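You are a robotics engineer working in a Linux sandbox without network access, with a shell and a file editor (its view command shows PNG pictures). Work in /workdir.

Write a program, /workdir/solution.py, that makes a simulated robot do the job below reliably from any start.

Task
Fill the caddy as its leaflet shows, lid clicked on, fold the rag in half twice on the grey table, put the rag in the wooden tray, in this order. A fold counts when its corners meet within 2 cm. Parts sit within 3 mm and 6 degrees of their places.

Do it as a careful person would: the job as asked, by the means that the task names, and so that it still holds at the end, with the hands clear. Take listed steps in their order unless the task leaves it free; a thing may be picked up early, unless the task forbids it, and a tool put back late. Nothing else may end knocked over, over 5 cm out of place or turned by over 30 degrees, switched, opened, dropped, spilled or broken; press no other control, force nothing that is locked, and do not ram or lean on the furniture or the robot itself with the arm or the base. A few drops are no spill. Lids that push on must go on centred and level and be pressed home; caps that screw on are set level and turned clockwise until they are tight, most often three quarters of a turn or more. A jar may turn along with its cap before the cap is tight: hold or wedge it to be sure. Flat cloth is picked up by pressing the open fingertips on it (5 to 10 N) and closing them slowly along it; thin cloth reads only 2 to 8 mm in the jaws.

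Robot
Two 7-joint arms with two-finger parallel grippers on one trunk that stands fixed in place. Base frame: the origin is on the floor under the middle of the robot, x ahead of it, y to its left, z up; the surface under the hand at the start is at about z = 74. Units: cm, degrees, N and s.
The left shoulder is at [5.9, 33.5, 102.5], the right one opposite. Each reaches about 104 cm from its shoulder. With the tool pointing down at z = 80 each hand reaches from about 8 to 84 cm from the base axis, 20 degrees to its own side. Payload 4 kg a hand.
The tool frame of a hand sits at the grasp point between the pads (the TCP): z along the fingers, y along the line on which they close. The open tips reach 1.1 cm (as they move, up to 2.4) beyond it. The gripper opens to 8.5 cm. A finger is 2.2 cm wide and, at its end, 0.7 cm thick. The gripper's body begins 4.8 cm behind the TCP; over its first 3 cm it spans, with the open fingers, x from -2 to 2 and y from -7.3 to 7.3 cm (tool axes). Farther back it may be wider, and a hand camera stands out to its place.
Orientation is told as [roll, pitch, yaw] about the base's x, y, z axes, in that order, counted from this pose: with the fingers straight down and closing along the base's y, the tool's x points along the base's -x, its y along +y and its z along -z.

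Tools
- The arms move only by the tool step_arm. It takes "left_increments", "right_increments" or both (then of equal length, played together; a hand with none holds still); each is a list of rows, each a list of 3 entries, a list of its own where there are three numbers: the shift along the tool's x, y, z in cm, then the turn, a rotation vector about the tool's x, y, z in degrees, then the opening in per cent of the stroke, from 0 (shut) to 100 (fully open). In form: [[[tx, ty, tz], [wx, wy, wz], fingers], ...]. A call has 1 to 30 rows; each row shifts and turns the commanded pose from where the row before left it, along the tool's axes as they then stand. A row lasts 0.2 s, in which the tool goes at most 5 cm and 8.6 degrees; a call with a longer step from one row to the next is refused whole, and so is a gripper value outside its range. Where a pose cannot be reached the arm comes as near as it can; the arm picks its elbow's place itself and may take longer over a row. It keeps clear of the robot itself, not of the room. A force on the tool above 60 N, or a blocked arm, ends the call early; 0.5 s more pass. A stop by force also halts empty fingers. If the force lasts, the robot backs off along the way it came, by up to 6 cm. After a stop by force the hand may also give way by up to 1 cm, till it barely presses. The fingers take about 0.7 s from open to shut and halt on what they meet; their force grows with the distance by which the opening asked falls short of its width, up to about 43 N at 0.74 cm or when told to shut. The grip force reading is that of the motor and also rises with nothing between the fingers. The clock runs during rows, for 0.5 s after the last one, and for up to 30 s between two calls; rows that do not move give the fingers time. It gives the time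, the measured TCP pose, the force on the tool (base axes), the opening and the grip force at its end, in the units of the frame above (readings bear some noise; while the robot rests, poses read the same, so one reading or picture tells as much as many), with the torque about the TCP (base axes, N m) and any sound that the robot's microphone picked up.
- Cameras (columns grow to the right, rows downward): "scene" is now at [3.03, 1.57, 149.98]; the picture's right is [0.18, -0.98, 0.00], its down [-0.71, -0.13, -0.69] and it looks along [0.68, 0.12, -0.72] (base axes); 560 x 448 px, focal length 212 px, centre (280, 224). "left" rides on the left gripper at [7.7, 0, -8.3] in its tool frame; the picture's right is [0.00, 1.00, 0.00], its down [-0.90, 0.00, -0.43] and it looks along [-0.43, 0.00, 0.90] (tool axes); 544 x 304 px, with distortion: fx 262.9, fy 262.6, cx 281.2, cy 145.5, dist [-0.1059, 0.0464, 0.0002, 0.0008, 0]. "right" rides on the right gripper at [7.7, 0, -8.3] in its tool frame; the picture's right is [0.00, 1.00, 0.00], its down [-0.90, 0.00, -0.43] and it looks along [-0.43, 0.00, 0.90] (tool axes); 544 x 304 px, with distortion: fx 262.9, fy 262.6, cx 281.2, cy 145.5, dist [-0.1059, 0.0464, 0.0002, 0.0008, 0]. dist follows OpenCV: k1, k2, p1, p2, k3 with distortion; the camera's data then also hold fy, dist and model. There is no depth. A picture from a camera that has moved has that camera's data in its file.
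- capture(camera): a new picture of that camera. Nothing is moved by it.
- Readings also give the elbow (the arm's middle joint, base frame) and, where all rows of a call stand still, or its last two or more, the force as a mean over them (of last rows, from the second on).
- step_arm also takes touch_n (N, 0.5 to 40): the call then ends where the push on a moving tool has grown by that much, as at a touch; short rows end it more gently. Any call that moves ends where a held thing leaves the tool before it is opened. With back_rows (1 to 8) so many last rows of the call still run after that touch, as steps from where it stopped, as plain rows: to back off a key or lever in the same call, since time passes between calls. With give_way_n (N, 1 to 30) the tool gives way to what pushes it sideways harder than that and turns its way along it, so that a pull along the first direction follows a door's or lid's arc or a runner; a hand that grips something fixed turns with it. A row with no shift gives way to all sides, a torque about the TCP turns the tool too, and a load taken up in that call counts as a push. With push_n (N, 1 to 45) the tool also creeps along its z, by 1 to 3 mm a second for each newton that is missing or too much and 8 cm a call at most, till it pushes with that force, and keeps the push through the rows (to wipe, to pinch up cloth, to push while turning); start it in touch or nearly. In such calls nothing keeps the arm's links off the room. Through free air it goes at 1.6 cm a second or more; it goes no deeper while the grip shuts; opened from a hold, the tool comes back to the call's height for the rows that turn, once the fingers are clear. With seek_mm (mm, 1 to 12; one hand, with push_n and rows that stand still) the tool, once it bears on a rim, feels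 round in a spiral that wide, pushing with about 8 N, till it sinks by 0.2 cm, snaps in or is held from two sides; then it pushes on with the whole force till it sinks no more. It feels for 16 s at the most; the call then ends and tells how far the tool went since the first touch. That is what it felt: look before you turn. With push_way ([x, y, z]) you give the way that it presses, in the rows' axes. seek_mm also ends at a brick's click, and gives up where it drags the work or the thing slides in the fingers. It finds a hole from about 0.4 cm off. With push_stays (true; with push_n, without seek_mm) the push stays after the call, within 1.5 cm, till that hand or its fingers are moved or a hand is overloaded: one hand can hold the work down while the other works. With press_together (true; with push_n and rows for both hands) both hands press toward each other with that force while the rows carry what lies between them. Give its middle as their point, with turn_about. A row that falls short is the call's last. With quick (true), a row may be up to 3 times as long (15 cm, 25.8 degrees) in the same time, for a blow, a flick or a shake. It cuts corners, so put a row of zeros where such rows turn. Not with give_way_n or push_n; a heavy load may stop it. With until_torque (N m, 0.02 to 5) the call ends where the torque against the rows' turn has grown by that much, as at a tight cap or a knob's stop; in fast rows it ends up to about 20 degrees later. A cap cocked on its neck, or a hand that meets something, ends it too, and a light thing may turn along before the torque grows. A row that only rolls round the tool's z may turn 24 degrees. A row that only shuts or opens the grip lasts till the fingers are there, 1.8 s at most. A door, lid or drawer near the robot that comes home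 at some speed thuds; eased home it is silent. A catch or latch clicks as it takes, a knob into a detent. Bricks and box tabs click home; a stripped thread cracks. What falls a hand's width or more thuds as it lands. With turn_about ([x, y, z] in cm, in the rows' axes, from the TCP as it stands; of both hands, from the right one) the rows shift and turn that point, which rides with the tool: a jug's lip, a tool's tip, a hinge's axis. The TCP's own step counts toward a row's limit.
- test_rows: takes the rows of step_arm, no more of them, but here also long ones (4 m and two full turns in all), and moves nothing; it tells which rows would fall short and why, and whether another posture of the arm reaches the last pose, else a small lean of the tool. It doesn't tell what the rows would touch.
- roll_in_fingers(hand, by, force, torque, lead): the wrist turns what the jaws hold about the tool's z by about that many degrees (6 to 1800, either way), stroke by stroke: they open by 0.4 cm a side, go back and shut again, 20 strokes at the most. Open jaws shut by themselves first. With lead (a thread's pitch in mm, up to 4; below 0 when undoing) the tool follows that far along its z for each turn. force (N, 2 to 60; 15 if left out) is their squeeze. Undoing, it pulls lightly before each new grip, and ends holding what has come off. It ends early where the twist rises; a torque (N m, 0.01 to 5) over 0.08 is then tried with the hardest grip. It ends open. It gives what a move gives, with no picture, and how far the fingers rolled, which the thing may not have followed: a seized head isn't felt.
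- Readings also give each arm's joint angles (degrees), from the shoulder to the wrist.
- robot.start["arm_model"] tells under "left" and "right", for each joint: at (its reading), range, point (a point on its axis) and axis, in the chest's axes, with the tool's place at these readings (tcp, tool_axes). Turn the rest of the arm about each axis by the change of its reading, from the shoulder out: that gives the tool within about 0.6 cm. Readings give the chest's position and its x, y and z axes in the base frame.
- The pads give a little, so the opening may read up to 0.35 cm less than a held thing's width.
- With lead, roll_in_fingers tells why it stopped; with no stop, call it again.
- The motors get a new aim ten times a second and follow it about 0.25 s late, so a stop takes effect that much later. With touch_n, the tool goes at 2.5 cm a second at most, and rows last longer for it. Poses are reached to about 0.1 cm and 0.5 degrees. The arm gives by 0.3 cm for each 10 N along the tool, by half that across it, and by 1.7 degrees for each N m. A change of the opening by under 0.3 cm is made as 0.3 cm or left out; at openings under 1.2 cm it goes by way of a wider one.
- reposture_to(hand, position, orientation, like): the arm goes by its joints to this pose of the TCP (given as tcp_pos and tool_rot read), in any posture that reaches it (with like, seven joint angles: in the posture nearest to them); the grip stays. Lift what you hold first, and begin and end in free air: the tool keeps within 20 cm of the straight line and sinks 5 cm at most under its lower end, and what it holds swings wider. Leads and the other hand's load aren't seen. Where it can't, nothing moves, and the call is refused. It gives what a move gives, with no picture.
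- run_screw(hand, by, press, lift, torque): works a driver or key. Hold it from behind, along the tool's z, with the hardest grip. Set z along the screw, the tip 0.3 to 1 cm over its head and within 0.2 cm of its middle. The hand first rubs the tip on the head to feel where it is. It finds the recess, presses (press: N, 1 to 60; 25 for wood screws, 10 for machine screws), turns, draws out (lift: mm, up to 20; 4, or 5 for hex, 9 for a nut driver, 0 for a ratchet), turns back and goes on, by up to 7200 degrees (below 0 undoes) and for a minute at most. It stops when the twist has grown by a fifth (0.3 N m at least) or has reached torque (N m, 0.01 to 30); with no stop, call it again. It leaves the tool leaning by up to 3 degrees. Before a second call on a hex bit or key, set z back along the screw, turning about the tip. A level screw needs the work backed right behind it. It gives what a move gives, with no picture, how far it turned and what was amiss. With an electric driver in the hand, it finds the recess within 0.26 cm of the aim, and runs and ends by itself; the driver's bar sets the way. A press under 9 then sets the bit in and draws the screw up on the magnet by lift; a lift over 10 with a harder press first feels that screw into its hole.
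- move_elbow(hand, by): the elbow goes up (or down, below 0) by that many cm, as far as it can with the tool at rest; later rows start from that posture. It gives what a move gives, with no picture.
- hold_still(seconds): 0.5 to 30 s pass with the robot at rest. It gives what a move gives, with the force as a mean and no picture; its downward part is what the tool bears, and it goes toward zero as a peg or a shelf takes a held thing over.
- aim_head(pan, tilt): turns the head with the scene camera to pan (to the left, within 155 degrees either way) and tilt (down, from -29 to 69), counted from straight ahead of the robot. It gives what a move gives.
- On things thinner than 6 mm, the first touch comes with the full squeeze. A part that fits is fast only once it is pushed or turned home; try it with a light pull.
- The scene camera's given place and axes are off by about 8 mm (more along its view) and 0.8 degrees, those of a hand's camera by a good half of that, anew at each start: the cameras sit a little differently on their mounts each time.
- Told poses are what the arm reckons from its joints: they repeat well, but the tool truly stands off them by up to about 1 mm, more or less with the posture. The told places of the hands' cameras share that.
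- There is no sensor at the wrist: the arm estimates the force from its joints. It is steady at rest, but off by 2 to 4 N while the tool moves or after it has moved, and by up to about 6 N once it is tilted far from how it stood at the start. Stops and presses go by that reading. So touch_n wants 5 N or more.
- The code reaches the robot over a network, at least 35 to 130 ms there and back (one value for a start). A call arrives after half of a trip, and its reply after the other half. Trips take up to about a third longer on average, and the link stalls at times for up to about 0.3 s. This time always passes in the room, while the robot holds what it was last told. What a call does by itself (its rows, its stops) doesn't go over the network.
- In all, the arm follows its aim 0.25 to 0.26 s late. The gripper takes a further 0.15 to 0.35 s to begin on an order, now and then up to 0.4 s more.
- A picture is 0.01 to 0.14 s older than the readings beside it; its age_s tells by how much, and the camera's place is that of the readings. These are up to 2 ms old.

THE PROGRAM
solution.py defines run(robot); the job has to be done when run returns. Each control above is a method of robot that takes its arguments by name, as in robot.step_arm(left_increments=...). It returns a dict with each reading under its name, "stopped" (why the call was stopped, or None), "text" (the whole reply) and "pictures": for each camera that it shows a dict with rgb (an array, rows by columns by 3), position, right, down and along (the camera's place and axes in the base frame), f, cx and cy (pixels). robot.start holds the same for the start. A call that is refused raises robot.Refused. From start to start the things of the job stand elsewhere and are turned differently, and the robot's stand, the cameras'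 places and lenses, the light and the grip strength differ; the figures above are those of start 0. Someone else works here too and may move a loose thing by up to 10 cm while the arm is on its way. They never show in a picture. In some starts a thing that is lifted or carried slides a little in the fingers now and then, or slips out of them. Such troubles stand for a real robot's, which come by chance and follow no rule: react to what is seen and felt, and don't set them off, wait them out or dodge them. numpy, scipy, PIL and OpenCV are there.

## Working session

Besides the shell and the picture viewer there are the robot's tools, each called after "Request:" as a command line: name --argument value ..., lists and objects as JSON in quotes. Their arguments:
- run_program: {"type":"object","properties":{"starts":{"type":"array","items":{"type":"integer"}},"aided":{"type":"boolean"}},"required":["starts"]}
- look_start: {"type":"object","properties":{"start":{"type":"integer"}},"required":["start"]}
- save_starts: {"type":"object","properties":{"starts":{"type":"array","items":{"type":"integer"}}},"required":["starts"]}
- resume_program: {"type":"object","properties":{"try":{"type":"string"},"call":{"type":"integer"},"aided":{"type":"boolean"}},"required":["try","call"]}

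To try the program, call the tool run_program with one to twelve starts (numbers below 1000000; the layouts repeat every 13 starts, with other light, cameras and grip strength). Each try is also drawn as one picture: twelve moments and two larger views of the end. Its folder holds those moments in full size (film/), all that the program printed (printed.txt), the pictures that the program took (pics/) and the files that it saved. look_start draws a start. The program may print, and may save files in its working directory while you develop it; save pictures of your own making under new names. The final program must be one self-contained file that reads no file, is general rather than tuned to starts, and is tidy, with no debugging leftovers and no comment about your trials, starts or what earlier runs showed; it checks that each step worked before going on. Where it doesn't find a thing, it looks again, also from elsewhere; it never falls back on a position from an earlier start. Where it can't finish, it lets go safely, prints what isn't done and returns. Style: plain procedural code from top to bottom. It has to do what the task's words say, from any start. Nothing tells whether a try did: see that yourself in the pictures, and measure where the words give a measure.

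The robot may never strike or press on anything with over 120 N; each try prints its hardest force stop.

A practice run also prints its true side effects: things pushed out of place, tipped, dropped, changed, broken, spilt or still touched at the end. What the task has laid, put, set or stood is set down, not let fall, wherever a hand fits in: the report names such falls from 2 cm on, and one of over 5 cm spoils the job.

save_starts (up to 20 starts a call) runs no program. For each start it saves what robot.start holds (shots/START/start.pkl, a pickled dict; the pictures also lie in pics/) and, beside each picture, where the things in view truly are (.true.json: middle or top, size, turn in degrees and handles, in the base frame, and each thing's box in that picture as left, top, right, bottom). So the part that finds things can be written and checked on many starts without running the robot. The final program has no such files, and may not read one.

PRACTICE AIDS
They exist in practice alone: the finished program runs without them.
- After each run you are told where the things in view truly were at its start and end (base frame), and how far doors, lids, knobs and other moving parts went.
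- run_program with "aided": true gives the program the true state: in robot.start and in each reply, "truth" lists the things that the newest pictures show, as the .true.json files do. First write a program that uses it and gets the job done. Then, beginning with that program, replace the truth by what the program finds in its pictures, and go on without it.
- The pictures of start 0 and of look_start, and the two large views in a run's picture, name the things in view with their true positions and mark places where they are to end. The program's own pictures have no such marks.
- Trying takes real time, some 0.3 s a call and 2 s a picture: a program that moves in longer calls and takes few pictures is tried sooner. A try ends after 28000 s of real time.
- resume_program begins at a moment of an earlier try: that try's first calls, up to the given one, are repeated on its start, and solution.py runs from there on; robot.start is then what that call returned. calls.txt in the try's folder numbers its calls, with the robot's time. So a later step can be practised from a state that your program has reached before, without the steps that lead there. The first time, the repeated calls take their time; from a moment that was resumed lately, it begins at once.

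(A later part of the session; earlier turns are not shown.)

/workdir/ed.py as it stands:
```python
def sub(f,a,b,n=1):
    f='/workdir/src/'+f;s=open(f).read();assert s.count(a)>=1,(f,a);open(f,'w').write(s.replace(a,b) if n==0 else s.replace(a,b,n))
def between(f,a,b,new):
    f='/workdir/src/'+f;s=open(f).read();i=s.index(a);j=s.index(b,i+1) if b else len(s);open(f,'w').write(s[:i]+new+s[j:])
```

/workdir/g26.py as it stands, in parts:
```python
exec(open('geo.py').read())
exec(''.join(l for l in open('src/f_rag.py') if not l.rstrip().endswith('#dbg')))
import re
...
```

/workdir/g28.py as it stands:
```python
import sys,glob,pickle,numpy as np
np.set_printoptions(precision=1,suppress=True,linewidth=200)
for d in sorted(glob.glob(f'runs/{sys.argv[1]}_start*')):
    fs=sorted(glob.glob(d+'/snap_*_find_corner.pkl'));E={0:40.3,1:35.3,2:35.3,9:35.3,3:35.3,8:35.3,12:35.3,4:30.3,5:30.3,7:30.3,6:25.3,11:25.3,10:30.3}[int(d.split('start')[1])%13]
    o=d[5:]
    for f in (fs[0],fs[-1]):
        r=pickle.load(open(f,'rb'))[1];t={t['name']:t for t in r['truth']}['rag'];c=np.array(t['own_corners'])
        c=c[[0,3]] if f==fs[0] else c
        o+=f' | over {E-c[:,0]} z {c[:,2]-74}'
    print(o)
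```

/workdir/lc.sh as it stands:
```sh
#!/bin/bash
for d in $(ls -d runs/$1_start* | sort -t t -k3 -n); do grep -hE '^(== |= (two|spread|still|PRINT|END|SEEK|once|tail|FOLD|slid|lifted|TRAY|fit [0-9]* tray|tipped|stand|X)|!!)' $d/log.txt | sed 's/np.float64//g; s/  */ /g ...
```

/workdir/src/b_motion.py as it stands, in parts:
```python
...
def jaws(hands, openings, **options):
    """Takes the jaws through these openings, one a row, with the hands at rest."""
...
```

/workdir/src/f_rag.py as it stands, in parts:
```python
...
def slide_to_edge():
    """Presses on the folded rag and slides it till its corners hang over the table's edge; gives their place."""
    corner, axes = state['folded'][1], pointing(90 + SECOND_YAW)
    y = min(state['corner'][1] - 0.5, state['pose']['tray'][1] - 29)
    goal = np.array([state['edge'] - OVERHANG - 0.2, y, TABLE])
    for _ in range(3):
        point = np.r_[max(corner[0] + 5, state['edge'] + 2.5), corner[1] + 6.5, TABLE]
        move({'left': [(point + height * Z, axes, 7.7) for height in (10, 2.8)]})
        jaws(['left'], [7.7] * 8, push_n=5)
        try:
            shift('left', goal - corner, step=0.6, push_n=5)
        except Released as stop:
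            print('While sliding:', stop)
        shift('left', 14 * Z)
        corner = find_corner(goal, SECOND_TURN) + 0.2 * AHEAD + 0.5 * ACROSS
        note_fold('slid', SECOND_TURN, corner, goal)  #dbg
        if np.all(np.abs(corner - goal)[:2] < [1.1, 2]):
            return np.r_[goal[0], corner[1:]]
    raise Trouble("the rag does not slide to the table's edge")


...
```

```bash
cd /workdir && ./lc.sh 042 130 | grep -E '==|tail|FOLD|slid|TRAY|!!|SEEK'; python3 g28.py 042; grep -B1 -A8 '= FOLD' runs/042_start88/log.txt | cut -c1-200
```

```text
== start 45
= tail w 0.28 0.24 seen [4.4 -0. ] true [4.4 0.4] 03 [-0.6 -0.2] 12 [0.8 -0.6]
= FOLD w 2.36 2.4 seen [-0.2 0.5] true [-0.1 0.4] 03 [-0.7 -0.3] 12 [0.8 -0.6] top [-0.2 -0.1] MAX 1.1 h 76.8 [-5.93 18.35 15.05 0
= slid w 7.68 2.4 seen [0.1 -0.2] true [0.5 -0.2] 03 [-0.7 -0.3] 12 [0.8 -0.6] top [-0.2 -0.1] MAX 1.0 h 76.7
= TRAY w 8.52 2.44 true [-8.6 -6.3] 03 [-0.4 -0.5] 12 [0.6 -0.4] top [0.1 -0.1] MAX 0.7 h 77.5 [-6.02 17.28 15.02 0.87] [-8.42 -7.
== start 77
= tail w 0.24 0.24 seen [4.8 0. ] true [4.6 0.5] 03 [-0.7 -0.3] 12 [0.7 -0.4]
= FOLD w 2.35 2.35 seen [-0.2 0.7] true [-0.1 0.5] 03 [-0.7 -0.4] 12 [0.8 -0.3] top [0.2 0.2] MAX 1.0 h 76.7 [-5.04 18.59 15.28 0.
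= slid w 7.67 2.35 seen [0.1 -0.2] true [0.5 -0.2] 03 [-0.8 -0.4] 12 [0.7 -0.4] top [0.1 0.2] MAX 1.0 h 76.8
= TRAY w 8.53 2.35 true [-8.9 -6.3] 03 [-0.6 -0.5] 12 [0.6 -0.2] top [0.5 -0. ] MAX 1.1 h 77.0 [-4.54 17.87 15.13 0.92] [-8.6 -8.2
== start 83
= tail w 0.18 0.22 seen [4.5 0.6] true [4.5 1. ] 03 [-0.4 -0.3] 12 [0.7 -0.3]
= FOLD w 2.41 2.37 seen [-0.6 0.7] true [0.1 0.1] 03 [-0.7 -0.6] 12 [0.7 -0.2] top [0.4 0. ] MAX 1.3 h 77.0 [-5.29 18.47 15.3 0.94
= slid w 7.7 2.37 seen [0.4 -0.3] true [0.9 -0.5] 03 [-0.7 -0.6] 12 [0.7 -0.2] top [-0.1 0.2] MAX 0.9 h 77.1
= TRAY w 8.51 2.41 true [-8.6 -7.1] 03 [-0.4 -0.8] 12 [0.8 -0.3] top [0.2 0.2] MAX 0.9 h 77.2 [-0.1 17. 14.8 0.92] [-8.01 -7.61] [
== start 84
= tail w 0.27 0.27 seen [3.5 0.1] true [3.4 0.6] 03 [-0.6 -0. ] 12 [0.9 -0.6]
= FOLD w 2.36 2.36 seen [-0.2 0.9] true [-0.1 0.6] 03 [-0.5 -0.3] 12 [0.9 -0.5] top [-0. 0.2] MAX 1.0 h 76.8 [-5.19 18.45 15.14 0.
= slid w 7.64 2.36 seen [0.1 -0.6] true [0.4 -0.5] 03 [-0.6 -0.2] 12 [0.8 -0.6] top [-0.1 0.2] MAX 1.0 h 76.7
= TRAY w 8.51 2.43 true [-9.3 -6.9] 03 [-0.3 -0.6] 12 [0.8 -0.4] top [-0. -0.2] MAX 0.9 h 77.2 [-3.28 17.51 15.44 0.93] [-8.34 -8.
== start 87
= tail w 0.27 0.27 seen [4. 0.1] true [4.1 0.8] 03 [-0.7 -0.2] 12 [0.8 -0.7]
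= FOLD w 2.41 2.35 seen [-0.4 0.9] true [0. 0.7] 03 [-1. -0.] 12 [0.8 -0.7] top [-0.2 -0.1] MAX 1.2 h 76.8 [-5.6 18.18 15.05 0.95]
= slid w 7.68 2.35 seen [0. -0.3] true [0.7 -0.2] 03 [-1. -0.] 12 [0.8 -0.7] top [-0.3 0. ] MAX 1.3 h 76.8
= TRAY w 8.53 2.41 true [-8. -6.8] 03 [-0.9 -0.3] 12 [0.8 -0.5] top [-0.2 -0.1] MAX 1.1 h 78.3 [-1.69 17.06 14.91 0.9 ] [-8.6 -7.6
== start 88
= tail w 0.29 0.21 seen [4.2 -0. ] true [4.1 0.6] 03 [-0.7 -0.2] 12 [0.8 -0.6]
= FOLD w 2.37 2.44 seen [-0.2 0.7] true [-0. 0.5] 03 [-0.8 -0.3] 12 [0.9 -0.6] top [0. 0.5] MAX 1.1 h 76.7 [-2.53 18.52 15.09 0.95
= slid w 7.67 2.44 seen [1.4 -0.3] true [1.8 -0.2] 03 [-1. -0.3] 12 [0.9 -0.5] top [-0.2 0.5] MAX 1.3 h 76.7
= slid w 7.67 2.44 seen [0.6 -0.1] true [0.9 -0. ] 03 [-1.1 -0.1] 12 [0.8 -0.5] top [-0.3 0.5] MAX 1.4 h 76.8
= TRAY w 8.53 2.39 true [-8.7 -6.3] 03 [-1.1 -0.1] 12 [1.1 -0.5] top [-0.4 0.6] MAX 1.7 h 77.6 [-0.78 17.28 14.84 0.92] [-7.8 -7.9
== start 89
= tail w 0.24 0.24 seen [4.5 0.9] true [4.2 1.6] 03 [-0.6 -0.2] 12 [0.8 -0.6]
= FOLD w 2.45 2.4 seen [-0.4 0.9] true [-0.3 0.8] 03 [-1.1 0.2] 12 [0.9 -0.6] top [-0.1 -0. ] MAX 1.2 h 76.7 [-6.34 18.46 15.22 0.
= slid w 7.73 2.4 seen [0.1 -0.2] true [0.3 -0. ] 03 [-1.1 0.1] 12 [0.9 -0.5] top [-0.2 -0. ] MAX 1.2 h 76.7
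= TRAY w 8.52 2.4 true [-8.8 -6.9] 03 [-1. -0.1] 12 [0.7 -0.3] top [-0.1 -0.3] MAX 1.0 h 77.0 [-5.6 17.29 14.93 0.94] [-8.75 -8.32
== start 97
= tail w 0.23 0.29 seen [3.7 0.1] true [3.6 0.7] 03 [-0.7 -0.2] 12 [0.9 -0.5]
= FOLD w 2.44 2.39 seen [-0.2 0.5] true [-0.1 0.5] 03 [-0.9 -0.3] 12 [1. -0.5] top [-0. -0.] MAX 1.1 h 76.7 [-4.93 18.45 15.18 0.9
= slid w 7.72 2.39 seen [0.7 -0.3] true [1. -0.3] 03 [-1.1 -0.2] 12 [0.9 -0.5] top [-0.2 0. ] MAX 1.2 h 76.8
= TRAY w 8.53 2.37 true [-7.8 -7.1] 03 [-0.9 -0.6] 12 [0.9 -0.5] top [-0.1 -0.2] MAX 1.1 h 78.0 [-3.07 16.86 15.01 0.9 ] [-8.85 -7
042_start45 | over [3.  2.4] z [-1.3 -1.2] | over [3.2 2.2 3.  2.5] z [-0.4 -0.5 -0.6 -0.3]
042_start77 | over [2.8 2.1] z [-0.6 -0.6] | over [2.9 2.3 3.  2.1] z [ 0.  -0.5 -0.5  0. ]
042_start83 | over [3.  2.4] z [-1.1 -1. ] | over [2.9 2.1 2.8 2.2] z [-0.1 -0.5 -0.5 -0.1]
042_start84 | over [2.9 2.3] z [-0.8 -0.8] | over [3.1 2.3 3.1 2.5] z [-0.4 -0.7 -0.8 -0.3]
042_start87 | over [3.  2.3] z [-1.  -0.9] | over [3.4 2.2 3.  2.4] z [-0.6 -0.6 -0.7 -0.3]
042_start88 | over [2.9 2.2] z [-0.8 -0.7] | over [3.  1.8 2.6 1.9] z [-0.3 -0.3 -0.5  0. ]
042_start89 | over [3.  2.3] z [-1.  -0.9] | over [3.5 2.3 3.2 2.4] z [-0.6 -0.6 -0.7 -0.3]
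042_start97 | over [3.  2.4] z [-1.4 -1.2] | over [2.9 1.7 2.6 1.8] z [-0.1 -0.2 -0.3  0.1]
  picture 13 check_folded
= FOLD w 2.37 2.44 seen [-0.2  0.7] true [-0.   0.5] 03 [-0.8 -0.3] 12 [ 0.9 -0.6] top [0.  0.5] MAX 1.1 h 76.7 [-2.53 18.52 15.09  0.95]
  t=149.9  | l [39.11 11.09 76.74] [0.0 -0.1 177.7] F[-1.6 -1.8 3.1] w7.67 J[37 38 6 116 -8 27 -24]  
  t=152.2 {'push_n': 5} | l [39.14 11.09 76.24] [0.1 -0.1 177.7] F[0.0 0.4 2.1] w7.67 J[37 38 5 116 -8 26 -24]  
  t=155.2 {'push_n': 5} | l [32.16 11.02 75.83] [0.2 0.1 177.7] F[-0.1 -1.2 4.6] w7.72 J[43 36 5 127 -10 18 -28]  
  t=156.7  | l [32.11 11.07 89.72] [0.2 0.1 177.7] F[-0.9 -0.7 0.2] w7.67 J[48 16 10 119 -4 45 -33]  
  picture 14 find_corner
= slid w 7.67 2.44 seen [ 1.4 -0.3] true [ 1.8 -0.2] 03 [-1.  -0.3] 12 [ 0.9 -0.5] top [-0.2  0.5] MAX 1.3 h 76.7
  t=159.4  | l [33.41 10.72 76.8] [0.0 -0.1 178.2] F[-1.1 -2.0 1.4] w7.67 J[43 35 6 124 -9 22 -28]  
  t=161.6 {'push_n': 5} | l [33.41 10.79 76.05] [0.1 -0.1 178.2] F[0.2 0.8 1.6] w7.67 J[43 36 5 124 -9 20 -28]  
```

```bash
cd /workdir && python3 - <<'E'
from ed import *
f='f_rag.py'
sub(f,"for height in (10, 2.8)]})\n        jaws(['left'], [7.7] * 8, push_n=5)","for height in (10, 2.3)]})\n        jaws(['left'], [7.7] * 10, push_n=5)")
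E
cat src/c_camera.py src/d_find.py
```

```text
# ---------------------------------------------------------------- pictures

CELL = 0.2      # the spacing of the grid on which pictures are redrawn from above


def neutral(rgb):
    """The tint that a camera gives to grey: the commonest one among the bright, pale pixels."""
    pixels = rgb.reshape(-1, 3).astype(float)
    pixels = pixels[(pixels.min(1) > 70) & (pixels.max(1) < 250)]
    tint = np.log(pixels[:, [0, 2]] / pixels[:, [1]])
    counts, bins, _ = np.histogram2d(*tint.T, bins=35, range=[[-0.35, 0.35]] * 2)
    peak = np.unravel_index(cv2.GaussianBlur(counts, (0, 0), 1).argmax(), counts.shape)
    red, blue = np.median(tint[np.abs(tint - bins[list(peak)] - 0.01).max(1) < 0.06], axis=0)
    return np.exp([red, 0, blue])


def develop(picture, camera):
    """A picture with its colours balanced and its camera's data as arrays."""
    if camera not in state['tint']:
        state['tint'][camera] = neutral(picture['rgb'])
    rgb = cv2.GaussianBlur((picture['rgb'] / state['tint'][camera]).astype(np.float32), (0, 0), 0.6)
    return {
        'camera': camera,
        'rgb': rgb,
        'position': np.array(picture['position'], float),
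        'axes': np.array([picture['right'], picture['down'], picture['along']], float),
        'lens': np.array([[picture['f'], 0, picture['cx']],
                          [0, picture.get('fy', picture['f']), picture['cy']], [0, 0, 1]]),
        'dist': np.array(picture.get('dist', np.zeros(5)), float),
    }


def capture(camera):
    """A picture taken with the robot at rest."""
    wait(0.5)
    reply = state['robot'].capture(camera=camera)
    note_picture(camera, reply)  #dbg
    return develop(reply['pictures'][camera], camera)


def mount(view, fix=None):
    """The camera's place and axes, corrected by its mounting error (shift, turn)."""
    fix = state['fix'][view['camera']] if fix is None else fix
    return view['position'] + fix[:3] @ view['axes'], about(fix[3:], 1) @ view['axes']


def to_pixels(view, points, fix=None):
    position, axes = mount(view, fix)
    local = (points - position) @ axes.T
    x, y = np.moveaxis(local[..., :2] / np.maximum(local[..., 2:], 0.1), -1, 0)
    k1, k2, p1, p2, k3 = view['dist']
    r = np.minimum(x * x + y * y, 3)
    gain = 1 + k1 * r + k2 * r ** 2 + k3 * r ** 3
    bent = np.stack([x * gain + 2 * p1 * x * y + p2 * (r + 2 * x * x),
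                     y * gain + 2 * p2 * x * y + p1 * (r + 2 * y * y)], -1)
    return bent * np.diag(view['lens'])[:2] + view['lens'][:2, 2]


def sample(view, pixels):
    """The colours at a grid of pixels; NaN outside the picture."""
    pixels = np.clip(pixels, -9, 9999).astype(np.float32)
    return cv2.remap(view['rgb'], pixels[..., 0], pixels[..., 1], cv2.INTER_LINEAR,
                     borderValue=(np.nan,) * 3)


def from_above(view, centre, half, height):
    """The picture redrawn on a level grid at that height over the table, and the grid."""
    ticks = np.arange(-half, half, CELL)
    grid = np.stack(np.meshgrid(centre[0] + ticks, centre[1] + ticks, [TABLE + height]), -1)[:, :, 0]
    return sample(view, to_pixels(view, grid)), grid


def is_colour(rgb, name):
    """Which of these colours belong to a named kind, by their tint; warm and white are judged against the table."""
    lifted = np.maximum(rgb, 0) + 10
    red, blue = np.log(lifted[..., 0] / lifted[..., 1]), np.log(lifted[..., 2] / lifted[..., 1])
    if name == 'wood':
        return (red > 0.14) & (red < 0.55) & (blue < -0.17)
    if name == 'beech':
        return (red > 0.02) & (red < 0.55) & (blue < -0.12)
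    if name == 'red':
        return (red > 0.2) & (blue > -0.03 - 0.3 * red)
    if name == 'orange':
        return (red > 0.2) & (red - blue > 0.7) & (blue < -0.3) & (rgb[..., 0] > 130 - 100 * (red - blue > 1.1))
    if name == 'green':
        return (red < -0.2) & (blue < 0.03)
    if name == 'blue':
        return (blue > 0.13) & (blue - red > 0.25)
    if name == 'cream':
        return (blue < -0.1) & (red > -0.03) & (red < 0.2)
    if name == 'sponge':
        return is_colour(rgb, 'green') | is_colour(rgb, 'orange')
    pale = (np.abs(red) < 0.17) & (blue < 0.17) & (blue > -0.45) & (rgb[..., 1] > 70)
    around = cv2.blur(np.where(pale[..., None], np.dstack([rgb[..., 0], red - blue, pale]), 0), (81, 81))
    light, warmth = np.moveaxis(around[..., :2] / (around[..., 2:] + 1e-6), -1, 0)
    if name == 'warm':
        return pale & (red - blue - warmth > 0.035)
    return pale & (rgb[..., 0] / (light + 1) + red - blue - warmth > 1.1)


# ---------------------------------------------------------------- fitting shapes to pictures

def turned(profile, x=0.0, y=0.0):
    """The points of a round shape, from its profile of (radius, height)."""
    angles = np.radians(np.arange(0, 360, 7.5))
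    return np.array([[x + radius * np.cos(a), y + radius * np.sin(a), z] for radius, z in profile for a in angles])


def box(length, width, low, high, x=0.0, y=0.0):
    return np.array([[x + i * length / 2, y + j * width / 2, z] for i in (-1, 1) for j in (-1, 1) for z in (low, high)])


def placed(points, pose):
    """Points of a shape at a pose: x, y, z, then roll, pitch, yaw."""
    return Rotation.from_euler('xyz', pose[3:], degrees=True).apply(points) + pose[:3]


def hull_points(view, shape, pose):
    """Points on the outline of a shape's convex pieces and round its holes, each with one just ahead of it."""
    pieces, solid = shape['pieces'] + shape.get('holes', []), len(shape['pieces'])
    corners = [to_pixels(view, placed(piece, pose)).astype(np.float32) for piece in pieces]
    hulls = [cv2.convexHull(c, clockwise=k >= solid, returnPoints=False).ravel() for k, c in enumerate(corners)]
    points, ahead = [pieces[0][0]], [pieces[0][0]]
    for k, (piece, c, hull) in enumerate(zip(pieces, corners, hulls)):
        others = [corners[m][hulls[m]] for m in range(solid) if m != k and k < solid]
        for i, j in zip(hull, np.roll(hull, -1)):
            if min(piece[i, 2], piece[j, 2]) < shape.get('shaded_below', -1):
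                continue
            count = int(np.clip(np.linalg.norm(c[j] - c[i]) / 4, 1, 60))
            for t in (np.arange(count) + 0.5) / count:
                if all(cv2.pointPolygonTest(o, (c[i] + t * (c[j] - c[i])).tolist(), True) < -1 for o in others):
                    points.append(piece[i] + t * (piece[j] - piece[i]))
                    ahead.append(points[-1] + 0.01 * (piece[j] - piece[i]))
    return np.array(points), np.array(ahead)


def outline(view, shape, pose):
    """Points on a shape's outline, or on its rim if it has one, with their outward normals in the picture."""
    if 'rim' in shape:
        points, ahead = shape['rim'][::5], np.roll(shape['rim'], -6, 0)[::5]
    else:
        points, ahead = hull_points(view, shape, pose)
    along = to_pixels(view, placed(ahead, pose)) - to_pixels(view, placed(points, pose))
    return points, along[:, ::-1] * [1, -1] / (np.linalg.norm(along, axis=1, keepdims=True) + 1e-9)


def find_edges(view, pixels, normals, contrast, reach):
    """The sharpest edge along each normal, within reach pixels; NaN where there is none.

    The contrast weighs red, green and blue so that the inside comes out higher; with None any edge counts.
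    """
    steps = np.arange(-reach - 1.5, reach + 1.6, 0.5)
    rgb = sample(view, pixels[:, None] + steps[:, None] * normals[:, None])
    change = rgb[:, :-4] - rgb[:, 4:]
    strength = np.linalg.norm(change, axis=2) if contrast is None else change @ contrast
    before, middle, after, steps = strength[:, :-2], strength[:, 1:-1], strength[:, 2:], steps[3:-3]
    peaks = np.where((middle >= before) & (middle > after), middle, 0)
    rows, best = np.arange(len(pixels)), (peaks / (1 + (steps / reach) ** 2)).argmax(1)
    a, b, c = before[rows, best], middle[rows, best], after[rows, best]
    return np.where(peaks[rows, best] > 7, steps[best] + 0.25 * (a - c) / np.minimum(a - 2 * b + c, -1e-6), np.nan)


def match(view, shape, pose, reach):
    """Pairs the outline with the edges in a picture; also gives the share of it in view that found one."""
    points, normals = outline(view, shape, pose)
    pixels = to_pixels(view, placed(points, pose))
    offset = find_edges(view, pixels, normals, shape['contrast'], reach)
    found = np.isfinite(offset)
    pairs = view, points[found], normals[found], ((pixels * normals).sum(1) + offset)[found]
    in_view = np.isfinite(sample(view, pixels[None])[0, :, 0]).sum()
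    return pairs, np.sum(np.abs(offset[found]) < 1.3) / max(in_view, 0.4 * len(points))


def misses(pairs, pose, fix=None):
    view, points, normals, edges = pairs
    return (to_pixels(view, placed(points, pose), fix) * normals).sum(1) - edges


def solve(residuals, spread, scale):
    """The robust least-squares step, whose entries are expected within about spread."""
    def all_residuals(step):
        r = residuals(step * spread)
        return np.r_[r / np.sqrt(1 + (r / scale) ** 2 / 2), step]
    return least_squares(all_residuals, np.zeros(len(spread)), diff_step=1e-4, max_nfev=25).x * spread


def fit(views, shape, pose, freedom, reaches=(12, 6, 3, 2)):
    """Moves a pose along the rows of freedom till the outline fits; gives it with the share that fits."""
    for reach in reaches:
        pairs = [match(view, shape, pose, reach)[0] for view in views]
        step = solve(lambda s: np.concatenate([misses(p, pose + s @ freedom) for p in pairs]),
                     np.ones(len(freedom)), reach / 2)
        pose = pose + step @ freedom
    return pose, np.mean([match(view, shape, pose, 2)[1] for view in views])


# ---------------------------------------------------------------- finding the things

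# A shape's origin is the middle of its foot, which rests at one of its levels over the table.
# Its patch is what shows from above: colours, length, width (none if it is round) and height.
HANDLE = turned([(0.55, -7.52), (0.7, -7.05), (0.7, 1.5), (0.7, 2.5)])[:, ::-1] + 0.7 * Z
AT_FERRULE = HANDLE[:, 0] > 2
SHAPES = {
    'caddy': {'pieces': [box(19, 11, 0, 1), turned([(3.25, 1), (3.25, 2.8)], -5, 2),
                         turned([(2.8, 1), (2.8, 2.2)], 5, 2),
                         box(0.8, 3.7, 1, 2.8, -6, -3.4), box(0.8, 3.7, 1, 2.8, 3, -3.4)],
              'holes': [turned([(2.55, 2.78)], -5, 2), turned([(2.15, 2.2)], 5, 2)], 'shaded_below': 0.5,
              'contrast': (1, 0, -1), 'levels': [0], 'patch': (['wood'], 19, 11, 1.2)},
    'jar': {'pieces': [turned([(2.08, 6)])],
            'contrast': (0, 0, -1), 'levels': [0, 1], 'patch': (['white', 'cream', 'warm'], 4.2, None, 5.6)},
    'lid': {'pieces': [turned([(2.6, 0.05), (2.6, 1.4)])],
            'contrast': (1, -1, 0), 'levels': [0, 1, 6.1], 'patch': (['red'], 5.2, None, 1)},
    'damper': {'pieces': [turned([(1.85, 3), (1.3, 3.4)])],
               'contrast': (1, -1, 0), 'levels': [0, 1], 'patch': (['orange'], 3.5, None, 3)},
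    'brush': {'pieces': [HANDLE[~AT_FERRULE | (HANDLE[:, 2] > 0.69)]], 'holes': [HANDLE[AT_FERRULE & (HANDLE[:, 2] > 1)]],
              'contrast': (-1, 0, 1), 'levels': [0, 1.15, 1.9], 'patch': (['blue'], 10, 1.4, 1.8)},
    'tray': {'pieces': [box(27, 23, 0, 3)], 'shaded_below': 0.5,
             'contrast': (1, 0, -1), 'levels': [0], 'patch': (['beech'], 27, 23, 2)},
}
# The round parts as whole bodies about their middles, for when they have tipped over.
# The top is told from the foot by its tint: weights of the logs of red, green and blue, and an offset.
BODIES = {
    'jar': {'pieces': [turned([(2.4, -3), (2.5, -2.8), (2.5, 1.8)]), turned([(2.25, 1.5), (2.25, 3)])], 'half': 3.0,
            'contrast': None, 'top tint': (0, 2, -2, -0.2), 'patch': (['white', 'warm'], 5, None)},
    'lid': {'pieces': [turned([(2.6, -0.7), (2.6, 0.7)])], 'half': 0.7,
            'contrast': (1, -1, 0), 'top tint': (0, 0, 0, 0.1), 'patch': (['red'], 4.6, None)},
    'damper': {'pieces': [turned([(2.1, -1.7), (2.1, 0.7), (1.85, 1.3), (1.3, 1.7)])], 'half': 1.7,
               'contrast': (0, 1, -1.5), 'top tint': (1, -1, 0, 0), 'patch': (['sponge'], 4, None)},
}
SLIDE, RISE, TURN = np.eye(6)[:2] * 2, np.eye(6)[2:3], np.eye(6)[5:] * 10      # ways in which a fit may move
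LOOKOUTS = [(-12, -33, 270, 55), (10, -33, 270, 55), (-2, -46, 270, 50), (0, -24, 270, 45),
            (14, -33, 180, 40), (-8, -36, 180, 40), (4, -40, 270, 38)]     # from the rag: x, y; yaw, distance


def look(target, yaw, distance, pitch=0.0):
    """A picture from at least that far off, with the target in the part that the fingers leave free."""
    for more in range(0, 20, 2):
        pose = within_reach('right', target, pointing(yaw, pitch), CAMERA + (distance + more) * about(Y, -15.5) @ Z)
        if clearance(*pose, STROKE, obstacles([])) > 1.5:
            break
    try:
        travel(*pose)
    except Trouble as trouble:
        print('Looking from as near as the arm came:', trouble)
    return capture('right')


def stencil(length, breadth, yaw):
    """A filter that gives 1 on a patch of that size with none of its colour around it."""
    ticks = np.arange(-int((length / 2 + 4) / CELL), int((length / 2 + 4) / CELL) + 1) * CELL
    along, across, _ = np.moveaxis(np.stack(np.meshgrid(ticks, ticks, [0.0]), -1)[:, :, 0] @ about(Z, yaw), -1, 0)
    if breadth is None:
        beyond = np.hypot(along, across) - length / 2
    else:
        beyond = np.maximum(np.abs(along) - length / 2, np.abs(across) - breadth / 2)
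    inside, around = beyond < -0.1, (beyond > 0.4) & (beyond < 1.6)
    return (inside / inside.sum() - around / around.sum()).astype(np.float32)


def spots(views, patch, centre, half):
    """The likeliest few places and yaws of a patch on which two of the pictures agree, with their scores."""
    colours, length, breadth, height = patch
    maps = [from_above(view, centre, half + length / 2, height) for view in views]
    yaws, grid, agreed = range(0, 180, 5) if breadth else [0], maps[0][1], []
    masks = [[is_colour(rgb, colour).astype(np.float32) for colour in colours] for rgb, _ in maps]
    for yaw in yaws:
        scores = [np.max([cv2.filter2D(mask, -1, stencil(length, breadth, yaw), borderType=cv2.BORDER_REPLICATE)
                          for mask in kinds], 0) for kinds in masks]
        agreed.append(scores[0] if len(views) == 1 else np.sort([cv2.dilate(s, np.ones((3, 3))) for s in scores], 0)[-2])
    best, found = np.max(agreed, 0), []
    while best.max() > 0.3 and len(found) < 6:
        row, column = np.unravel_index(best.argmax(), best.shape)
        yaw = yaws[np.argmax([scores[row, column] for scores in agreed])]
        found.append((np.r_[flat(grid[row, column]), 0, 0, yaw], best.max()))
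        best[np.linalg.norm(grid - grid[row, column], axis=2) < 0.7 * length] = 0
    return found


def right_way_round(view, name, rough):
    """A full pose from a patch: the outline tells how caddy and tray are turned, the bristles how the brush is."""
    choices = [rough + [0, 0, 0, 0, 0, turn] for turn in (0, 90 if name == 'tray' else 180)]
    if name in ('caddy', 'tray'):
        fits = [fit([view], SHAPES[name], pose, np.vstack([SLIDE, TURN])) for pose in choices]
        return max(fits, key=lambda found: found[1])[0]
    if name == 'brush':
        choices = [np.r_[placed([2.5, 0, 1.15], pose), pose[3:]] for pose in choices]
        tuft = np.array([[[x, y, 0.7] for x in np.linspace(5, 7, 9)] for y in np.linspace(-0.4, 0.4, 5)])
        return max(choices, key=lambda pose: is_colour(
            sample(view, to_pixels(view, tuft @ about(Z, -pose[5]) + pose[:3])), 'cream').mean())
    return rough


def settle(views, name, pose):
    """Fits a thing to the pictures, at the nearest of its levels; gives its pose and the share that fits."""
    shape, ways = SHAPES[name], SLIDE if name in BODIES else np.vstack([SLIDE, TURN])
    if len(shape['levels']) > 1:
        pose = fit(views, shape, pose, np.vstack([ways, RISE]))[0]
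        pose[2] = min(TABLE + np.array(shape['levels']), key=lambda level: abs(level - 0.15 - pose[2]))
    return fit(views, shape, pose, ways, (6, 3, 2))


def search(views, name, centre, half):
    """The pose of a thing whose patch and outline both show within that square; or None."""
    best, found = 0.33, None
    for rough, score in spots(views, SHAPES[name]['patch'], centre, half):
        nearest = sorted(views, key=lambda view: np.linalg.norm(to_pixels(view, rough[:3]) - [280, 100]))[:2]
        pose, share = settle(nearest, name, right_way_round(nearest[0], name, rough))
        if score * share > best:
            best, found = score * share, pose
    if found is not None: note_fit(name, found, best, 'search')  #dbg
    return found


def lookout_pictures(views):
    """Gives two pictures of the table's right half, then one more from a new place each time."""
    for count, (x, y, yaw, distance) in enumerate(LOOKOUTS, 1):
        if len(views) < count:
            views.append(look(state['middle'] + [x, y, 0], yaw, distance))
        if count > 1:
            yield views[:count]


def survey(names, views):
    """Finds things wherever they stand on the right half of the table."""
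    missing = list(names)
    for pictures in lookout_pictures(views):
        for name in list(missing):
            pose = search(pictures, name, state['middle'] + [6, -30, 0], 40)
            if pose is not None:
                state['pose'][name] = pose
                missing.remove(name)
        if not missing:
            return
    raise Trouble('the ' + ' and the '.join(missing) + ' cannot be found')


def measure(view, name, least=0.5):
    """Renews a thing's pose from a close picture, even if it was moved; tells whether it was seen."""
    known = state['pose'][name]
    pose, share = settle([view], name, known)
    if share < 0.6:
        nearer = fit([view], SHAPES[name], known, SLIDE, (40, 25, 12))[0]
        pose, share = max((pose, share), settle([view], name, nearer), key=lambda found: found[1])
    note_fit(name, pose, share, '')  #dbg
    if share < least:
        pose = search([view], name, known, 13)
    if pose is not None:
        state['pose'][name] = np.r_[pose[:5], known[5]] if name in BODIES else pose
    return pose is not None


def looks_like_top(views, body, pose, end):
    """Above 0 if one end of a round body has the tint of its top in the pictures that face it, below 0 if not."""
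    face, way = placed(turned([(0.9, body['half'] * end)]), pose), placed(end * Z, pose) - pose[:3]
    colours = [sample(view, to_pixels(view, face)[None])[0].mean(0) for view in views
               if way @ unit(view['position'] - pose[:3]) > 0.25]
    tints = [np.r_[np.log(rgb + 10), 1] @ body['top tint'] for rgb in colours if np.isfinite(rgb).all()]
    return np.clip(np.mean(tints), -0.12, 0.12) if tints else 0


def find_tipped(views, name, near):
    """The middle of a round part that lies anyhow near that place, and the way its top points; or None."""
    body, freedom = BODIES[name], np.vstack([SLIDE, RISE, np.eye(6)[4:] * 25])
    best, found = 0.8, None
    for height in (2.7, 4.3):
        for rough, colours_fit in spots(views, body['patch'] + (height,), near, 13)[:2]:
            for tilt, yaw in [(180, 0)] + [(tilt, yaw) for tilt in (40, 90) for yaw in range(0, 360, 45)]:
                pose, share = fit(views, body, np.r_[rough[:2], TABLE + height, 0, tilt, yaw], freedom, (12, 8, 5, 3))
                score = share + colours_fit / 2 + sum(end * looks_like_top(views, body, pose, end) for end in (1, -1))
                if score > best and placed(body['pieces'][0], pose)[:, 2].min() > TABLE - 0.6:
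                    best, found = score, (pose[:3], placed(Z, pose) - pose[:3])
    note_tipped(name, found, best)  #dbg
    return found


def calibrate(far_views):
    """Finds the right camera's mounting error by looking at the caddy from three sides."""
    shape, ways = SHAPES['caddy'], np.vstack([SLIDE, TURN])
    pose, views = state['pose']['caddy'], []
    for twist, distance in ((90, 25), (0, 21), (-90, 25)):
        views.append(look(pose[:3] + Z, easy_yaw('right', pose[:3]) + twist, distance, 15.5))
    pose, fix = right_way_round(views[0], 'caddy', pose), np.zeros(6)
    for reach in (30, 20, 12, 6, 3, 2):
        state['fix']['right'] = fix
        pairs, shares = zip(*[match(view, shape, pose, reach) for view in views + far_views])
        step = solve(lambda s: np.concatenate([misses(p, pose + s[6:] @ ways, fix + s[:6]) for p in pairs]),
                     np.r_[[0.5] * 6, 1, 1, 1], reach / 2)
        pose, fix = pose + step[6:] @ ways, fix + step[:6]
    note('= calib', fix, np.array(shares))  #dbg
    note_fit('caddy', pose, 0, 'calib')  #dbg
    worked = min(shares[:3]) > 0.35
    state['pose']['caddy'], state['fix']['right'] = pose, fix * worked
    return worked
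```

```bash
cd /workdir && cat src/e_caddy.py; cat build.py
```

```text
# ---------------------------------------------------------------- filling the caddy

# In the leaflet's order. Heights are over a part's foot; the place is its foot's, in the axes of its base,
# whose rim stands that much higher. The label and the bristles point the leaflet's way at the caddy's yaw.
PARTS = {
    'jar': {'width': 5.0, 'opening': 7.5, 'tips': 3.3, 'top': 6.0, 'base': 'caddy', 'place': (-5, 2, 1), 'rim': 1.8},
    'lid': {'width': 5.2, 'opening': 7.2, 'tips': 0.35, 'top': 1.4, 'base': 'jar', 'place': (0, 0, 5.1), 'rim': 1.0},
    'damper': {'width': 4.2, 'opening': 6.2, 'tips': 1.6, 'top': 3.4, 'base': 'caddy', 'place': (5, 2, 1), 'rim': 1.3},
    'brush': {'width': 1.4, 'opening': 3.4, 'tips': -0.1, 'top': 1.4, 'base': 'caddy', 'place': (0, -3.4, 1.9), 'rim': 0.9},
}
KEYED = ('jar', 'brush')
HOVER = 12.0


def place_of(name):
    base = state['pose'][PARTS[name]['base']]
    return np.r_[placed(PARTS[name]['place'], base), base[3:]]


def obstacles(but):
    """Upright cylinders (x, y, radius, top) round the things and round the leaflet behind the rag."""
    posts = [(state['middle'][0] + x, state['middle'][1] + y, 3, TABLE + top)
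             for x, top in ((19, 8), (22, 17), (25, 27), (30, 27)) for y in range(-21, 22, 3)]
    for name in set(state['pose']) - set(but):
        pose = state['pose'][name]
        if name == 'caddy':
            plate = [(x, y, 3, 1) for x in np.linspace(-7, 7, 5) for y in (-3, 3)]
            raised = [(-5, 2, 3.25, 2.8), (5, 2, 2.8, 2.2), (-6, -3.4, 1.9, 2.8), (3, -3.4, 1.9, 2.8)]
            posts += [(*placed([x, y, 0], pose)[:2], radius, TABLE + top) for x, y, radius, top in plate + raised]
        elif name in ('brush', 'rest'):
            posts += [(*placed([x, 0, 0], pose)[:2], 1.8, pose[2] + 1.4) for x in np.linspace(-6, 6, 7)]
        elif name in PARTS:
            posts.append((*pose[:2], PARTS[name]['width'] / 2, pose[2] + PARTS[name]['top']))
    return np.array(posts)


def clearance(position, axes, opening, posts):
    """The least gap between the right hand at that pose and the obstacles."""
    tip, side = tip_length(opening), opening / 2
    layers = [(1.1, side, tip), (1.1, side + 0.9, tip), (1.3, side + 1.5, tip - 1.5), (1.5, side + 2.6, tip - 3),
              (2, 3.5, -4.2), (2, 7.3, -4.2), (5, 6, -12), (6, 6, -22)]
    hand = [(x, y, z) for deep, wide, z in layers for x in (-deep, 0, deep) for y in (-wide, wide)]
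    hand += [(x, y, -5.3) for x in (5.2, 10.2) for y in (-5.3, -1.8, 1.8, 5.3)]
    points = (position + np.array(hand) @ axes.T)[:, None]
    beside = np.linalg.norm(points[..., :2] - posts[:, :2], axis=2) - posts[:, 2]
    return np.maximum(beside, points[..., 2] - posts[:, 3]).min()


def hold_point(name, pose, pitch):
    """Where the fingers meet a part that stands at that pose."""
    return np.r_[pose[:2], max(pose[2] + PARTS[name]['tips'], TABLE + 0.1) + 1.1 * abs(np.sin(np.radians(pitch))) + 0.5]


def grasp_pose(name, point, yaw, pitch):
    """The tool pose that holds a part at that point."""
    axes = pointing(yaw, pitch)
    return point - axes[:, 2] * (tip_length(PARTS[name]['width']) - 0.5), axes


def rate_grasp(name, point, yaw, pitch, posts):
    """How good a grasp is: room round the hand counts most, then an easy wrist."""
    position, axes = grasp_pose(name, point, yaw, pitch)
    twist = abs(wrap(yaw - easy_yaw('right', position)))
    lengths = [stretch('right', position + by, axes) for by in (0, 5 * Z, -HOVER * axes[:, 2])]
    if twist > 155 or min(lengths) < 26 or max(lengths) > 70.5:
        return -np.inf
    return min(clearance(position, axes, PARTS[name]['opening'], posts), 1.8) - twist / 400 - abs(pitch) / 40


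def choose_grasp(name):
    """The yaw and pitch with which to take a part, and the yaw with which to set it down."""
    pose, place = state['pose'][name], place_of(name)
    under = ['jar'] if name == 'lid' else []
    on_caddy = ['caddy'] + under if np.linalg.norm((pose - place)[:2]) < 2 else []
    here, there = obstacles([name] + on_caddy + ['rest'] * (name == 'brush')), obstacles([name, 'caddy'] + under)
    turn = place[5] - pose[5] if name in KEYED else 0
    yaws = pose[5] + np.arange(0, 360, 180 if name == 'brush' else 10)
    options = []
    for pitch in (0, 8, -8, 14, -14, 20, -20, 26, 32):
        taking = [rate_grasp(name, hold_point(name, pose, pitch), yaw, pitch, here) for yaw in yaws]
        setting = [rate_grasp(name, hold_point(name, place, pitch), yaw + turn, pitch, there) for yaw in yaws]
        for i, yaw in enumerate(yaws):
            j = i if name in KEYED else int(np.argmax(setting))
            options.append((taking[i] + setting[j], yaw, pitch, yaws[j] + turn))
    rating, yaw, pitch, last_yaw = max(options)
    note('= plan', name, np.array([rating, yaw % 360, pitch, last_yaw % 360]))  #dbg
    if rating == -np.inf:
        raise Trouble('the ' + name + ' is out of reach')
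    return yaw, pitch, last_yaw


def read_label(sides=None):
    """Renews the jar's yaw from its green label, seen from these sides."""
    jar, angles = state['pose']['jar'], np.arange(360)
    outward = np.stack([np.cos(np.radians(angles)), np.sin(np.radians(angles)), 0 * angles], -1)
    votes, easy = np.zeros(360), easy_yaw('right', jar[:3])
    for side in easy + np.array([75, -75]) if sides is None else sides:
        view = look(jar[:3] + 3.5 * Z, easy + np.clip(wrap(side + 180 - easy), -150, 150), 21, -28)
        pose, share = fit([view], SHAPES['jar'], jar, SLIDE, (8, 4, 2))
        note_fit('jar', pose, share, 'label')  #dbg
        if share < 0.5:
            raise Trouble('the jar is not where it was seen')
        wall = pose[:3] + 2.5 * outward + np.linspace(2.4, 4.0, 17)[:, None, None] * Z
        green = np.minimum(is_colour(sample(view, to_pixels(view, wall)), 'green').mean(0) * 3, 1)
        to_camera = (mount(view)[0] - wall[0]) * [1, 1, 0]
        facing = (to_camera * outward).sum(1) / np.linalg.norm(to_camera, axis=1)
        votes += np.maximum(facing - 0.3, 0) * (2 * green - 1)
    on_label = np.clip((59 - np.abs(wrap(angles - angles[:, None] + 90))) / 6 + 0.5, 0, 1)
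    jar[5] = (on_label @ votes).argmax()
    note_fit('jar', jar, (on_label @ votes).max(), 'yaw')  #dbg


def hover_over(name):
    """Brings the open hand over a part, following it if it has been moved; gives the grasp."""
    for _ in range(5):
        known = state['pose'][name].copy()
        yaw, pitch, last_yaw = choose_grasp(name)
        position, axes = grasp_pose(name, hold_point(name, known, pitch), yaw, pitch)
        travel(position - HOVER * axes[:, 2], axes, PARTS[name]['opening'])
        if not measure(capture('right'), name):
            survey([name], [])
        elif np.linalg.norm((state['pose'][name] - known)[:2]) < 1:
            return yaw + wrap(state['pose'][name][5] - known[5]), pitch, last_yaw
        if name == 'jar':
            read_label()
    raise Trouble('the ' + name + ' cannot be measured')


def take(name, position, axes):
    """Grips a part with the tool at that pose and lifts it a little."""
    part = PARTS[name]
    move({'right': [(position - (part['top'] - part['tips'] + 1.5) * axes[:, 2], axes, part['opening'])]})
    for _ in range(2):
        move({'right': [(position, axes, part['opening'])]}, step=0.5, touch_n=8)
        if np.linalg.norm(tool('right')[0] - position) < 0.3:
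            break
    else:
        raise Trouble('the fingers met something beside the ' + name)
    jaws(['right'], np.maximum(part['width'] + np.array([0.5, 0, -0.3, -0.9, -1.5, -1.5]), 0.5))
    if abs(width('right') - part['width']) > 0.45:
        raise Trouble('the jaws missed the ' + name)
    state['taken'] = position, axes
    shift('right', 1.2 * Z, step=0.6)


def is_holding():
    return state['taken'] is not None and width('right') > state['opening']['right'] + 0.4


def carry(name, position, axes, foot):
    """Takes the held part close to its place, low over the table till something tall is in its way."""
    start, start_axes = tool('right')
    posts, grip = obstacles([name]), state['opening']['right']
    tall, reach = posts[posts[:, 3] > TABLE + 3.5], 9 if name == 'brush' else 4
    low, high = TABLE + np.array([4.2, 8.6]) - (axes @ foot)[2]
    way = np.linspace(np.r_[start, attitude('right', start, start_axes)],
                      np.r_[position, attitude('right', position, axes)], 25)
    way = [(np.r_[p[:2], low], about(p[3:6], 1) @ pointing(p[6]), grip) for p in way]
    free = [clearance(p, a, PARTS[name]['width'], posts) > 0.7
            and np.all(np.linalg.norm(p[:2] - tall[:, :2], axis=1) > tall[:, 2] + reach)
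            for p, a, _ in way + [(np.r_[place_of(name)[:2], low], axes, grip)]]
    if all(free):
        path = [way[0], way[-1]]
    else:
        last = way[max(free.index(False) - 1, 0)]
        path = ([way[0], last] if free[0] else []) + [(np.r_[p[:2], high], a, grip) for p, a, _ in (last, way[-1])]
    move({'right': path}, step=2.5)
    if not is_holding():
        raise Trouble('the ' + name + ' has slipped out')


def renew_seated():
    for name in state['seated']:
        state['pose'][name] = place_of(name)


def find_base(view, name):
    """Renews the pose of a part's base and of what sits on it; tells whether it stands where it stood."""
    base = PARTS[name]['base']
    known = state['pose'][base].copy()
    if not measure(view, base, 0.3):
        raise Trouble('the ' + base + ' is not where it was seen')
    if base == 'caddy':
        renew_seated()
    return np.linalg.norm((state['pose'][base] - known)[:2]) < 1


def held_foot(view, name, foot):
    """Where the held part's foot is, in tool axes, now that it may have slid in the fingers."""
    position, axes = tool('right')
    guess = np.r_[position + axes @ foot, 0, 0, place_of(name)[5]]
    tries = [(sunk, (6, 3, 2)) for sunk in np.arange(-0.5, 2.1, 0.5)] + [(0, (20, 10, 5, 3, 2))]
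    held, share = max((fit([view], SHAPES[name], guess - np.r_[sunk * Z, 0, 0, 0], np.eye(6)[:3] * 0.5, reaches)
                       for sunk, reaches in tries), key=lambda found: found[1])
    note_fit(name, held, share, 'held', guess)  #dbg
    return axes.T @ (held[:3] - position) if share > 0.3 else foot


def line_up(name, foot, last_yaw, pitch):
    """Sees the held part and its place in one picture; gives the tool pose that seats the part."""
    planned = place_of(name)[5]
    for _ in range(4):
        axes = pointing(last_yaw + (place_of(name)[5] - planned) * (name in KEYED), pitch)
        carry(name, place_of(name)[:3] - axes @ (CAMERA + 14 * about(Y, -8.5) @ Z), axes, foot)
        view = capture('right')
        foot = held_foot(view, name, foot)
        if find_base(view, name):
            axes = pointing(last_yaw + (place_of(name)[5] - planned) * (name in KEYED), pitch)
            return place_of(name)[:3] - axes @ foot, axes, foot
    raise Trouble('the caddy cannot be measured')


def is_on_rim(name, foot):
    position, axes = tool('right')
    return (position + axes @ foot)[2] > place_of(name)[2] + 0.15 + PARTS[name]['rim'] / 2


def set_down(name, foot, last_yaw, pitch):
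    """Lowers the held part into its place, feeling for it if it bears on the rim, and lets go."""
    part, grip = PARTS[name], state['opening']['right']
    for _ in range(3):
        position, axes, foot = line_up(name, foot, last_yaw, pitch)
        move({'right': [(np.r_[position[:2], tool('right')[0][2]], axes, grip)]}, step=2)
        move({'right': [(position + (part['rim'] + 0.8) * Z, axes, grip)]}, step=2)
        for _ in range(3):
            move({'right': [(position - 0.8 * Z, axes, grip)]}, step=0.25, touch_n=6)
            note('= touch', name, tool('right')[0] - position, state['reply']['right_wrist_force'], state['snapped'])  #dbg
            if not is_on_rim(name, foot) or state['reply']['right_wrist_force'][2] > 4:
                break
        if is_on_rim(name, foot):
            foot = held_foot(capture('right'), name, foot)
        if is_on_rim(name, foot):
            jaws(['right'], [grip] * 5, push_n=10, seek_mm=5, push_way=(axes.T @ -Z).tolist())
            note('= SEEK', name, tool('right')[0] - position, state['reply']['stopped'])  #dbg
        if not is_on_rim(name, foot):
            jaws(['right'], part['width'] + np.array([0, 1.2, 1.2, 1.2]))
            state['taken'], state['pose'][name] = None, place_of(name)
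            shift('right', (part['top'] - part['tips'] + 1.5) * Z, step=1.5)
            return
        shift('right', 2 * Z, step=1)
    raise Trouble('the ' + name + ' does not go into its place')


def press_lid():
    """Presses the lid home with the shut fingertips; tells whether it has clicked."""
    top = state['pose']['lid'][:3] + PARTS['lid']['top'] * Z
    position, axes = within_reach('right', top, pointing(attitude('right', *tool('right'))[3]))
    move({'right': [(position + 2 * Z, axes, 0)] * 4 + [(position + 0.8 * Z, axes, 0)]}, step=1)
    for force in (25, 40):
        jaws(['right'], [0] * 10, push_n=force)
        note('= press', force, tool('right')[0] - position, state['snapped'])  #dbg
        if state['snapped']:
            break
    shift('right', 3 * Z, step=1.5)
    return state['snapped']


def is_in_place(name):
    """Looks at a part that was set down, together with its base."""
    position, axes = tool('right')
    travel(hold_point(name, place_of(name), 0) - (HOVER + 3.5) * axes[:, 2], axes, STROKE)
    view = capture('right')
    if not (measure(view, name, 0.35) and (name == 'lid' or find_base(view, name))):
        return False
    if name == 'jar':
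        read_label(state['pose']['caddy'][5] - 90 + np.array([-45, 45]))
    error = state['pose'][name] - place_of(name)
    note('= check', name, error[:3], wrap(error[5]).round(1))  #dbg
    turned_right = name not in KEYED or abs(wrap(error[5])) < 3.5
    return np.linalg.norm(error[:2]) < (0.2 if name == 'brush' else 0.45) and abs(error[2]) < 0.7 and turned_right


def lower_and_open():
    """Lowers a part that is in the jaws till it bears, opens them and draws the hand back."""
    if is_holding():
        shift('right', (TABLE + 1 - tool('right')[0][2]) * Z, step=0.4, touch_n=6)
    state['taken'] = None
    jaws(['right'], [min(max(state['opening']['right'], width('right') + 2), STROKE)] * 4)
    shift('right', -5 * tool('right')[1][:, 2] + 2 * Z, step=1.5)


def put_back(name):
    """Frees the hand after a trouble; a part that is still held goes back to where it was taken."""
    if is_holding():
        (position, axes), (here, axes_here), grip = state['taken'], tool('right'), state['opening']['right']
        level = max(here[2], position[2]) + 4
        try:
            move({'right': [(np.r_[here[:2], level], axes_here, grip), (np.r_[position[:2], level], axes, grip)]}, step=2)
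        except Trouble as trouble:
            print('On the way back:', trouble)
    if state['taken']:
        state['pose'][name] = np.r_[flat(tool('right')[0]), state['pose'][name][3:]]
    lower_and_open()


def stand_up(name, middle, top):
    """Grips a tipped part across its axis, turns it toward upright and sets it down where it first stood."""
    tilt, posts = np.degrees(np.arccos(top[2])), obstacles([name])
    point, home = np.r_[middle[:2], max(middle[2], TABLE + 1.8)], flat(state['home'][name]) + BODIES[name]['half'] * Z
    options = []
    for yaw, way in ((bearing(top) + 180, 1), (bearing(top), -1)):
        for pitch in range(-24, 57, 8):
            last_pitch = np.clip(pitch + way * tilt, -24, 56)
            still_tilted = tilt - abs(last_pitch - pitch)
            options += [(rate_grasp(name, point, yaw + askew, pitch, posts) - min(still_tilted, 30) / 20 - abs(askew) / 20,
                         yaw + askew, pitch, last_pitch) for askew in (0, -12, 12, -25, 25)]
    rating, yaw, pitch, last_pitch = max(options)
    if rating == -np.inf:
        raise Trouble('the tipped ' + name + ' is out of reach')
    sideways = easy_yaw('right', home) + np.r_[-130:-50:10, 60:140:10]
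    last_yaw = max(sideways, key=lambda yaw: rate_grasp(name, home, yaw, last_pitch, posts))
    note('= stand', name, np.array([rating, yaw % 360, pitch, last_yaw, last_pitch]))  #dbg
    position, axes = grasp_pose(name, point, yaw, pitch)
    travel(*within_reach('right', point + 11 * Z, pointing(yaw)), PARTS[name]['opening'])
    take(name, position, axes)
    grip = state['opening']['right']
    move({'right': [(position + 5 * Z, axes, grip),
                    (*within_reach('right', point + 7 * Z, pointing(yaw)), grip),
                    (*within_reach('right', flat(home) + 9 * Z, pointing(last_yaw)), grip),
                    (*grasp_pose(name, home + 4 * Z, last_yaw, last_pitch), grip)]}, step=3)
    state['pose'][name] = state['home'][name].copy()
    lower_and_open()
    travel(*within_reach('right', home + 14 * Z, pointing(last_yaw)))


def likely_places(name):
    """Where a round part may be: where it was last known, then wherever its colours show on the table."""
    yield flat(state['pose'][name])
    for rough, _ in spots(next(lookout_pictures([])), BODIES[name]['patch'] + (2.3,), state['middle'] + [6, -30, 0], 40):
        yield rough[:3]


def recover(name):
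    """Finds a round part again after a trouble and, if it has tipped over, stands it up."""
    for _ in range(5):
        for near in likely_places(name):
            views = [look(near + 3 * Z, easy_yaw('right', near) + twist, 32, -15) for twist in (120, 0, -120)]
            pose = search(views, name, near, 13)
            if pose is not None and settle(views, name, pose)[1] > 0.5:
                state['pose'][name] = pose
                return
            found = find_tipped(views, name, near)
            if found is not None:
                break
        else:
            raise Trouble('the ' + name + ' cannot be found')
        state['pose'][name][:3] = found[0] - BODIES[name]['half'] * Z
        stand_up(name, *found)
    raise Trouble('the ' + name + ' does not stand')


def find_caddy_again():
    caddy = state['pose']['caddy'][:3]
    if not measure(look(caddy, easy_yaw('right', caddy), 40, 10), 'caddy', 0.4):
        survey(['caddy'], [])
    renew_seated()


def install(name):
    """Moves a part to its place in the caddy, trying again till it is seen to sit there."""
    troubled = False
    for _ in range(7):
        try:
            if troubled:
                find_caddy_again()
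            if troubled and name in BODIES:
                recover(name)
            troubled = False
            if name == 'jar':
                read_label()
            yaw, pitch, last_yaw = hover_over(name)
            position, axes = grasp_pose(name, hold_point(name, state['pose'][name], pitch), yaw, pitch)
            take(name, position, axes)
            set_down(name, axes.T @ (state['pose'][name][:3] - position), last_yaw, pitch)
            clicked = name != 'lid' or press_lid()
            if is_in_place(name) and clicked:
                state['seated'].append(name)
                return
        except Trouble as trouble:
            print('Trying again:', trouble)
            troubled = True
            put_back(name)
    raise Trouble('the ' + name + ' is not in its place')


def fill_caddy():
    for _ in range(3):
        views = []
        survey(['caddy'], views)
        if calibrate(views[:2]):
            break
    else:
        raise Trouble('the camera cannot be set by the caddy')
    survey(PARTS, views)
    state['home'] = {name: state['pose'][name].copy() for name in PARTS}
    state['pose']['rest'] = state['home']['brush']
    for name in PARTS:
        install(name)


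import sys,glob,re
final='final' in sys.argv
fs=[f for f in sorted(glob.glob('/workdir/src/*.py')) if not(final and 'debug' in f)]
s=''.join(open(f).read() for f in fs)
if final: s=''.join(l for l in s.splitlines(True) if not l.rstrip().endswith('#dbg'))
else:
    for a in sys.argv[1:]: s+='\n'+open(a).read()
    s+='''
_run=run
def run(robot):
    import traceback
    try: _run(robot)
    except Exception as e:
        note('!! CRASH',traceback.format_exc().replace('\\n',' | ')[-700:]);builtins.print('CRASH',repr(e)[:100])
def print(*a): a[0]=='Done:' or note('= PRINT',*a)
'''
open('/workdir/solution.py','w').write(s.rstrip()+'\n');print(len(s.splitlines()),'lines')
```

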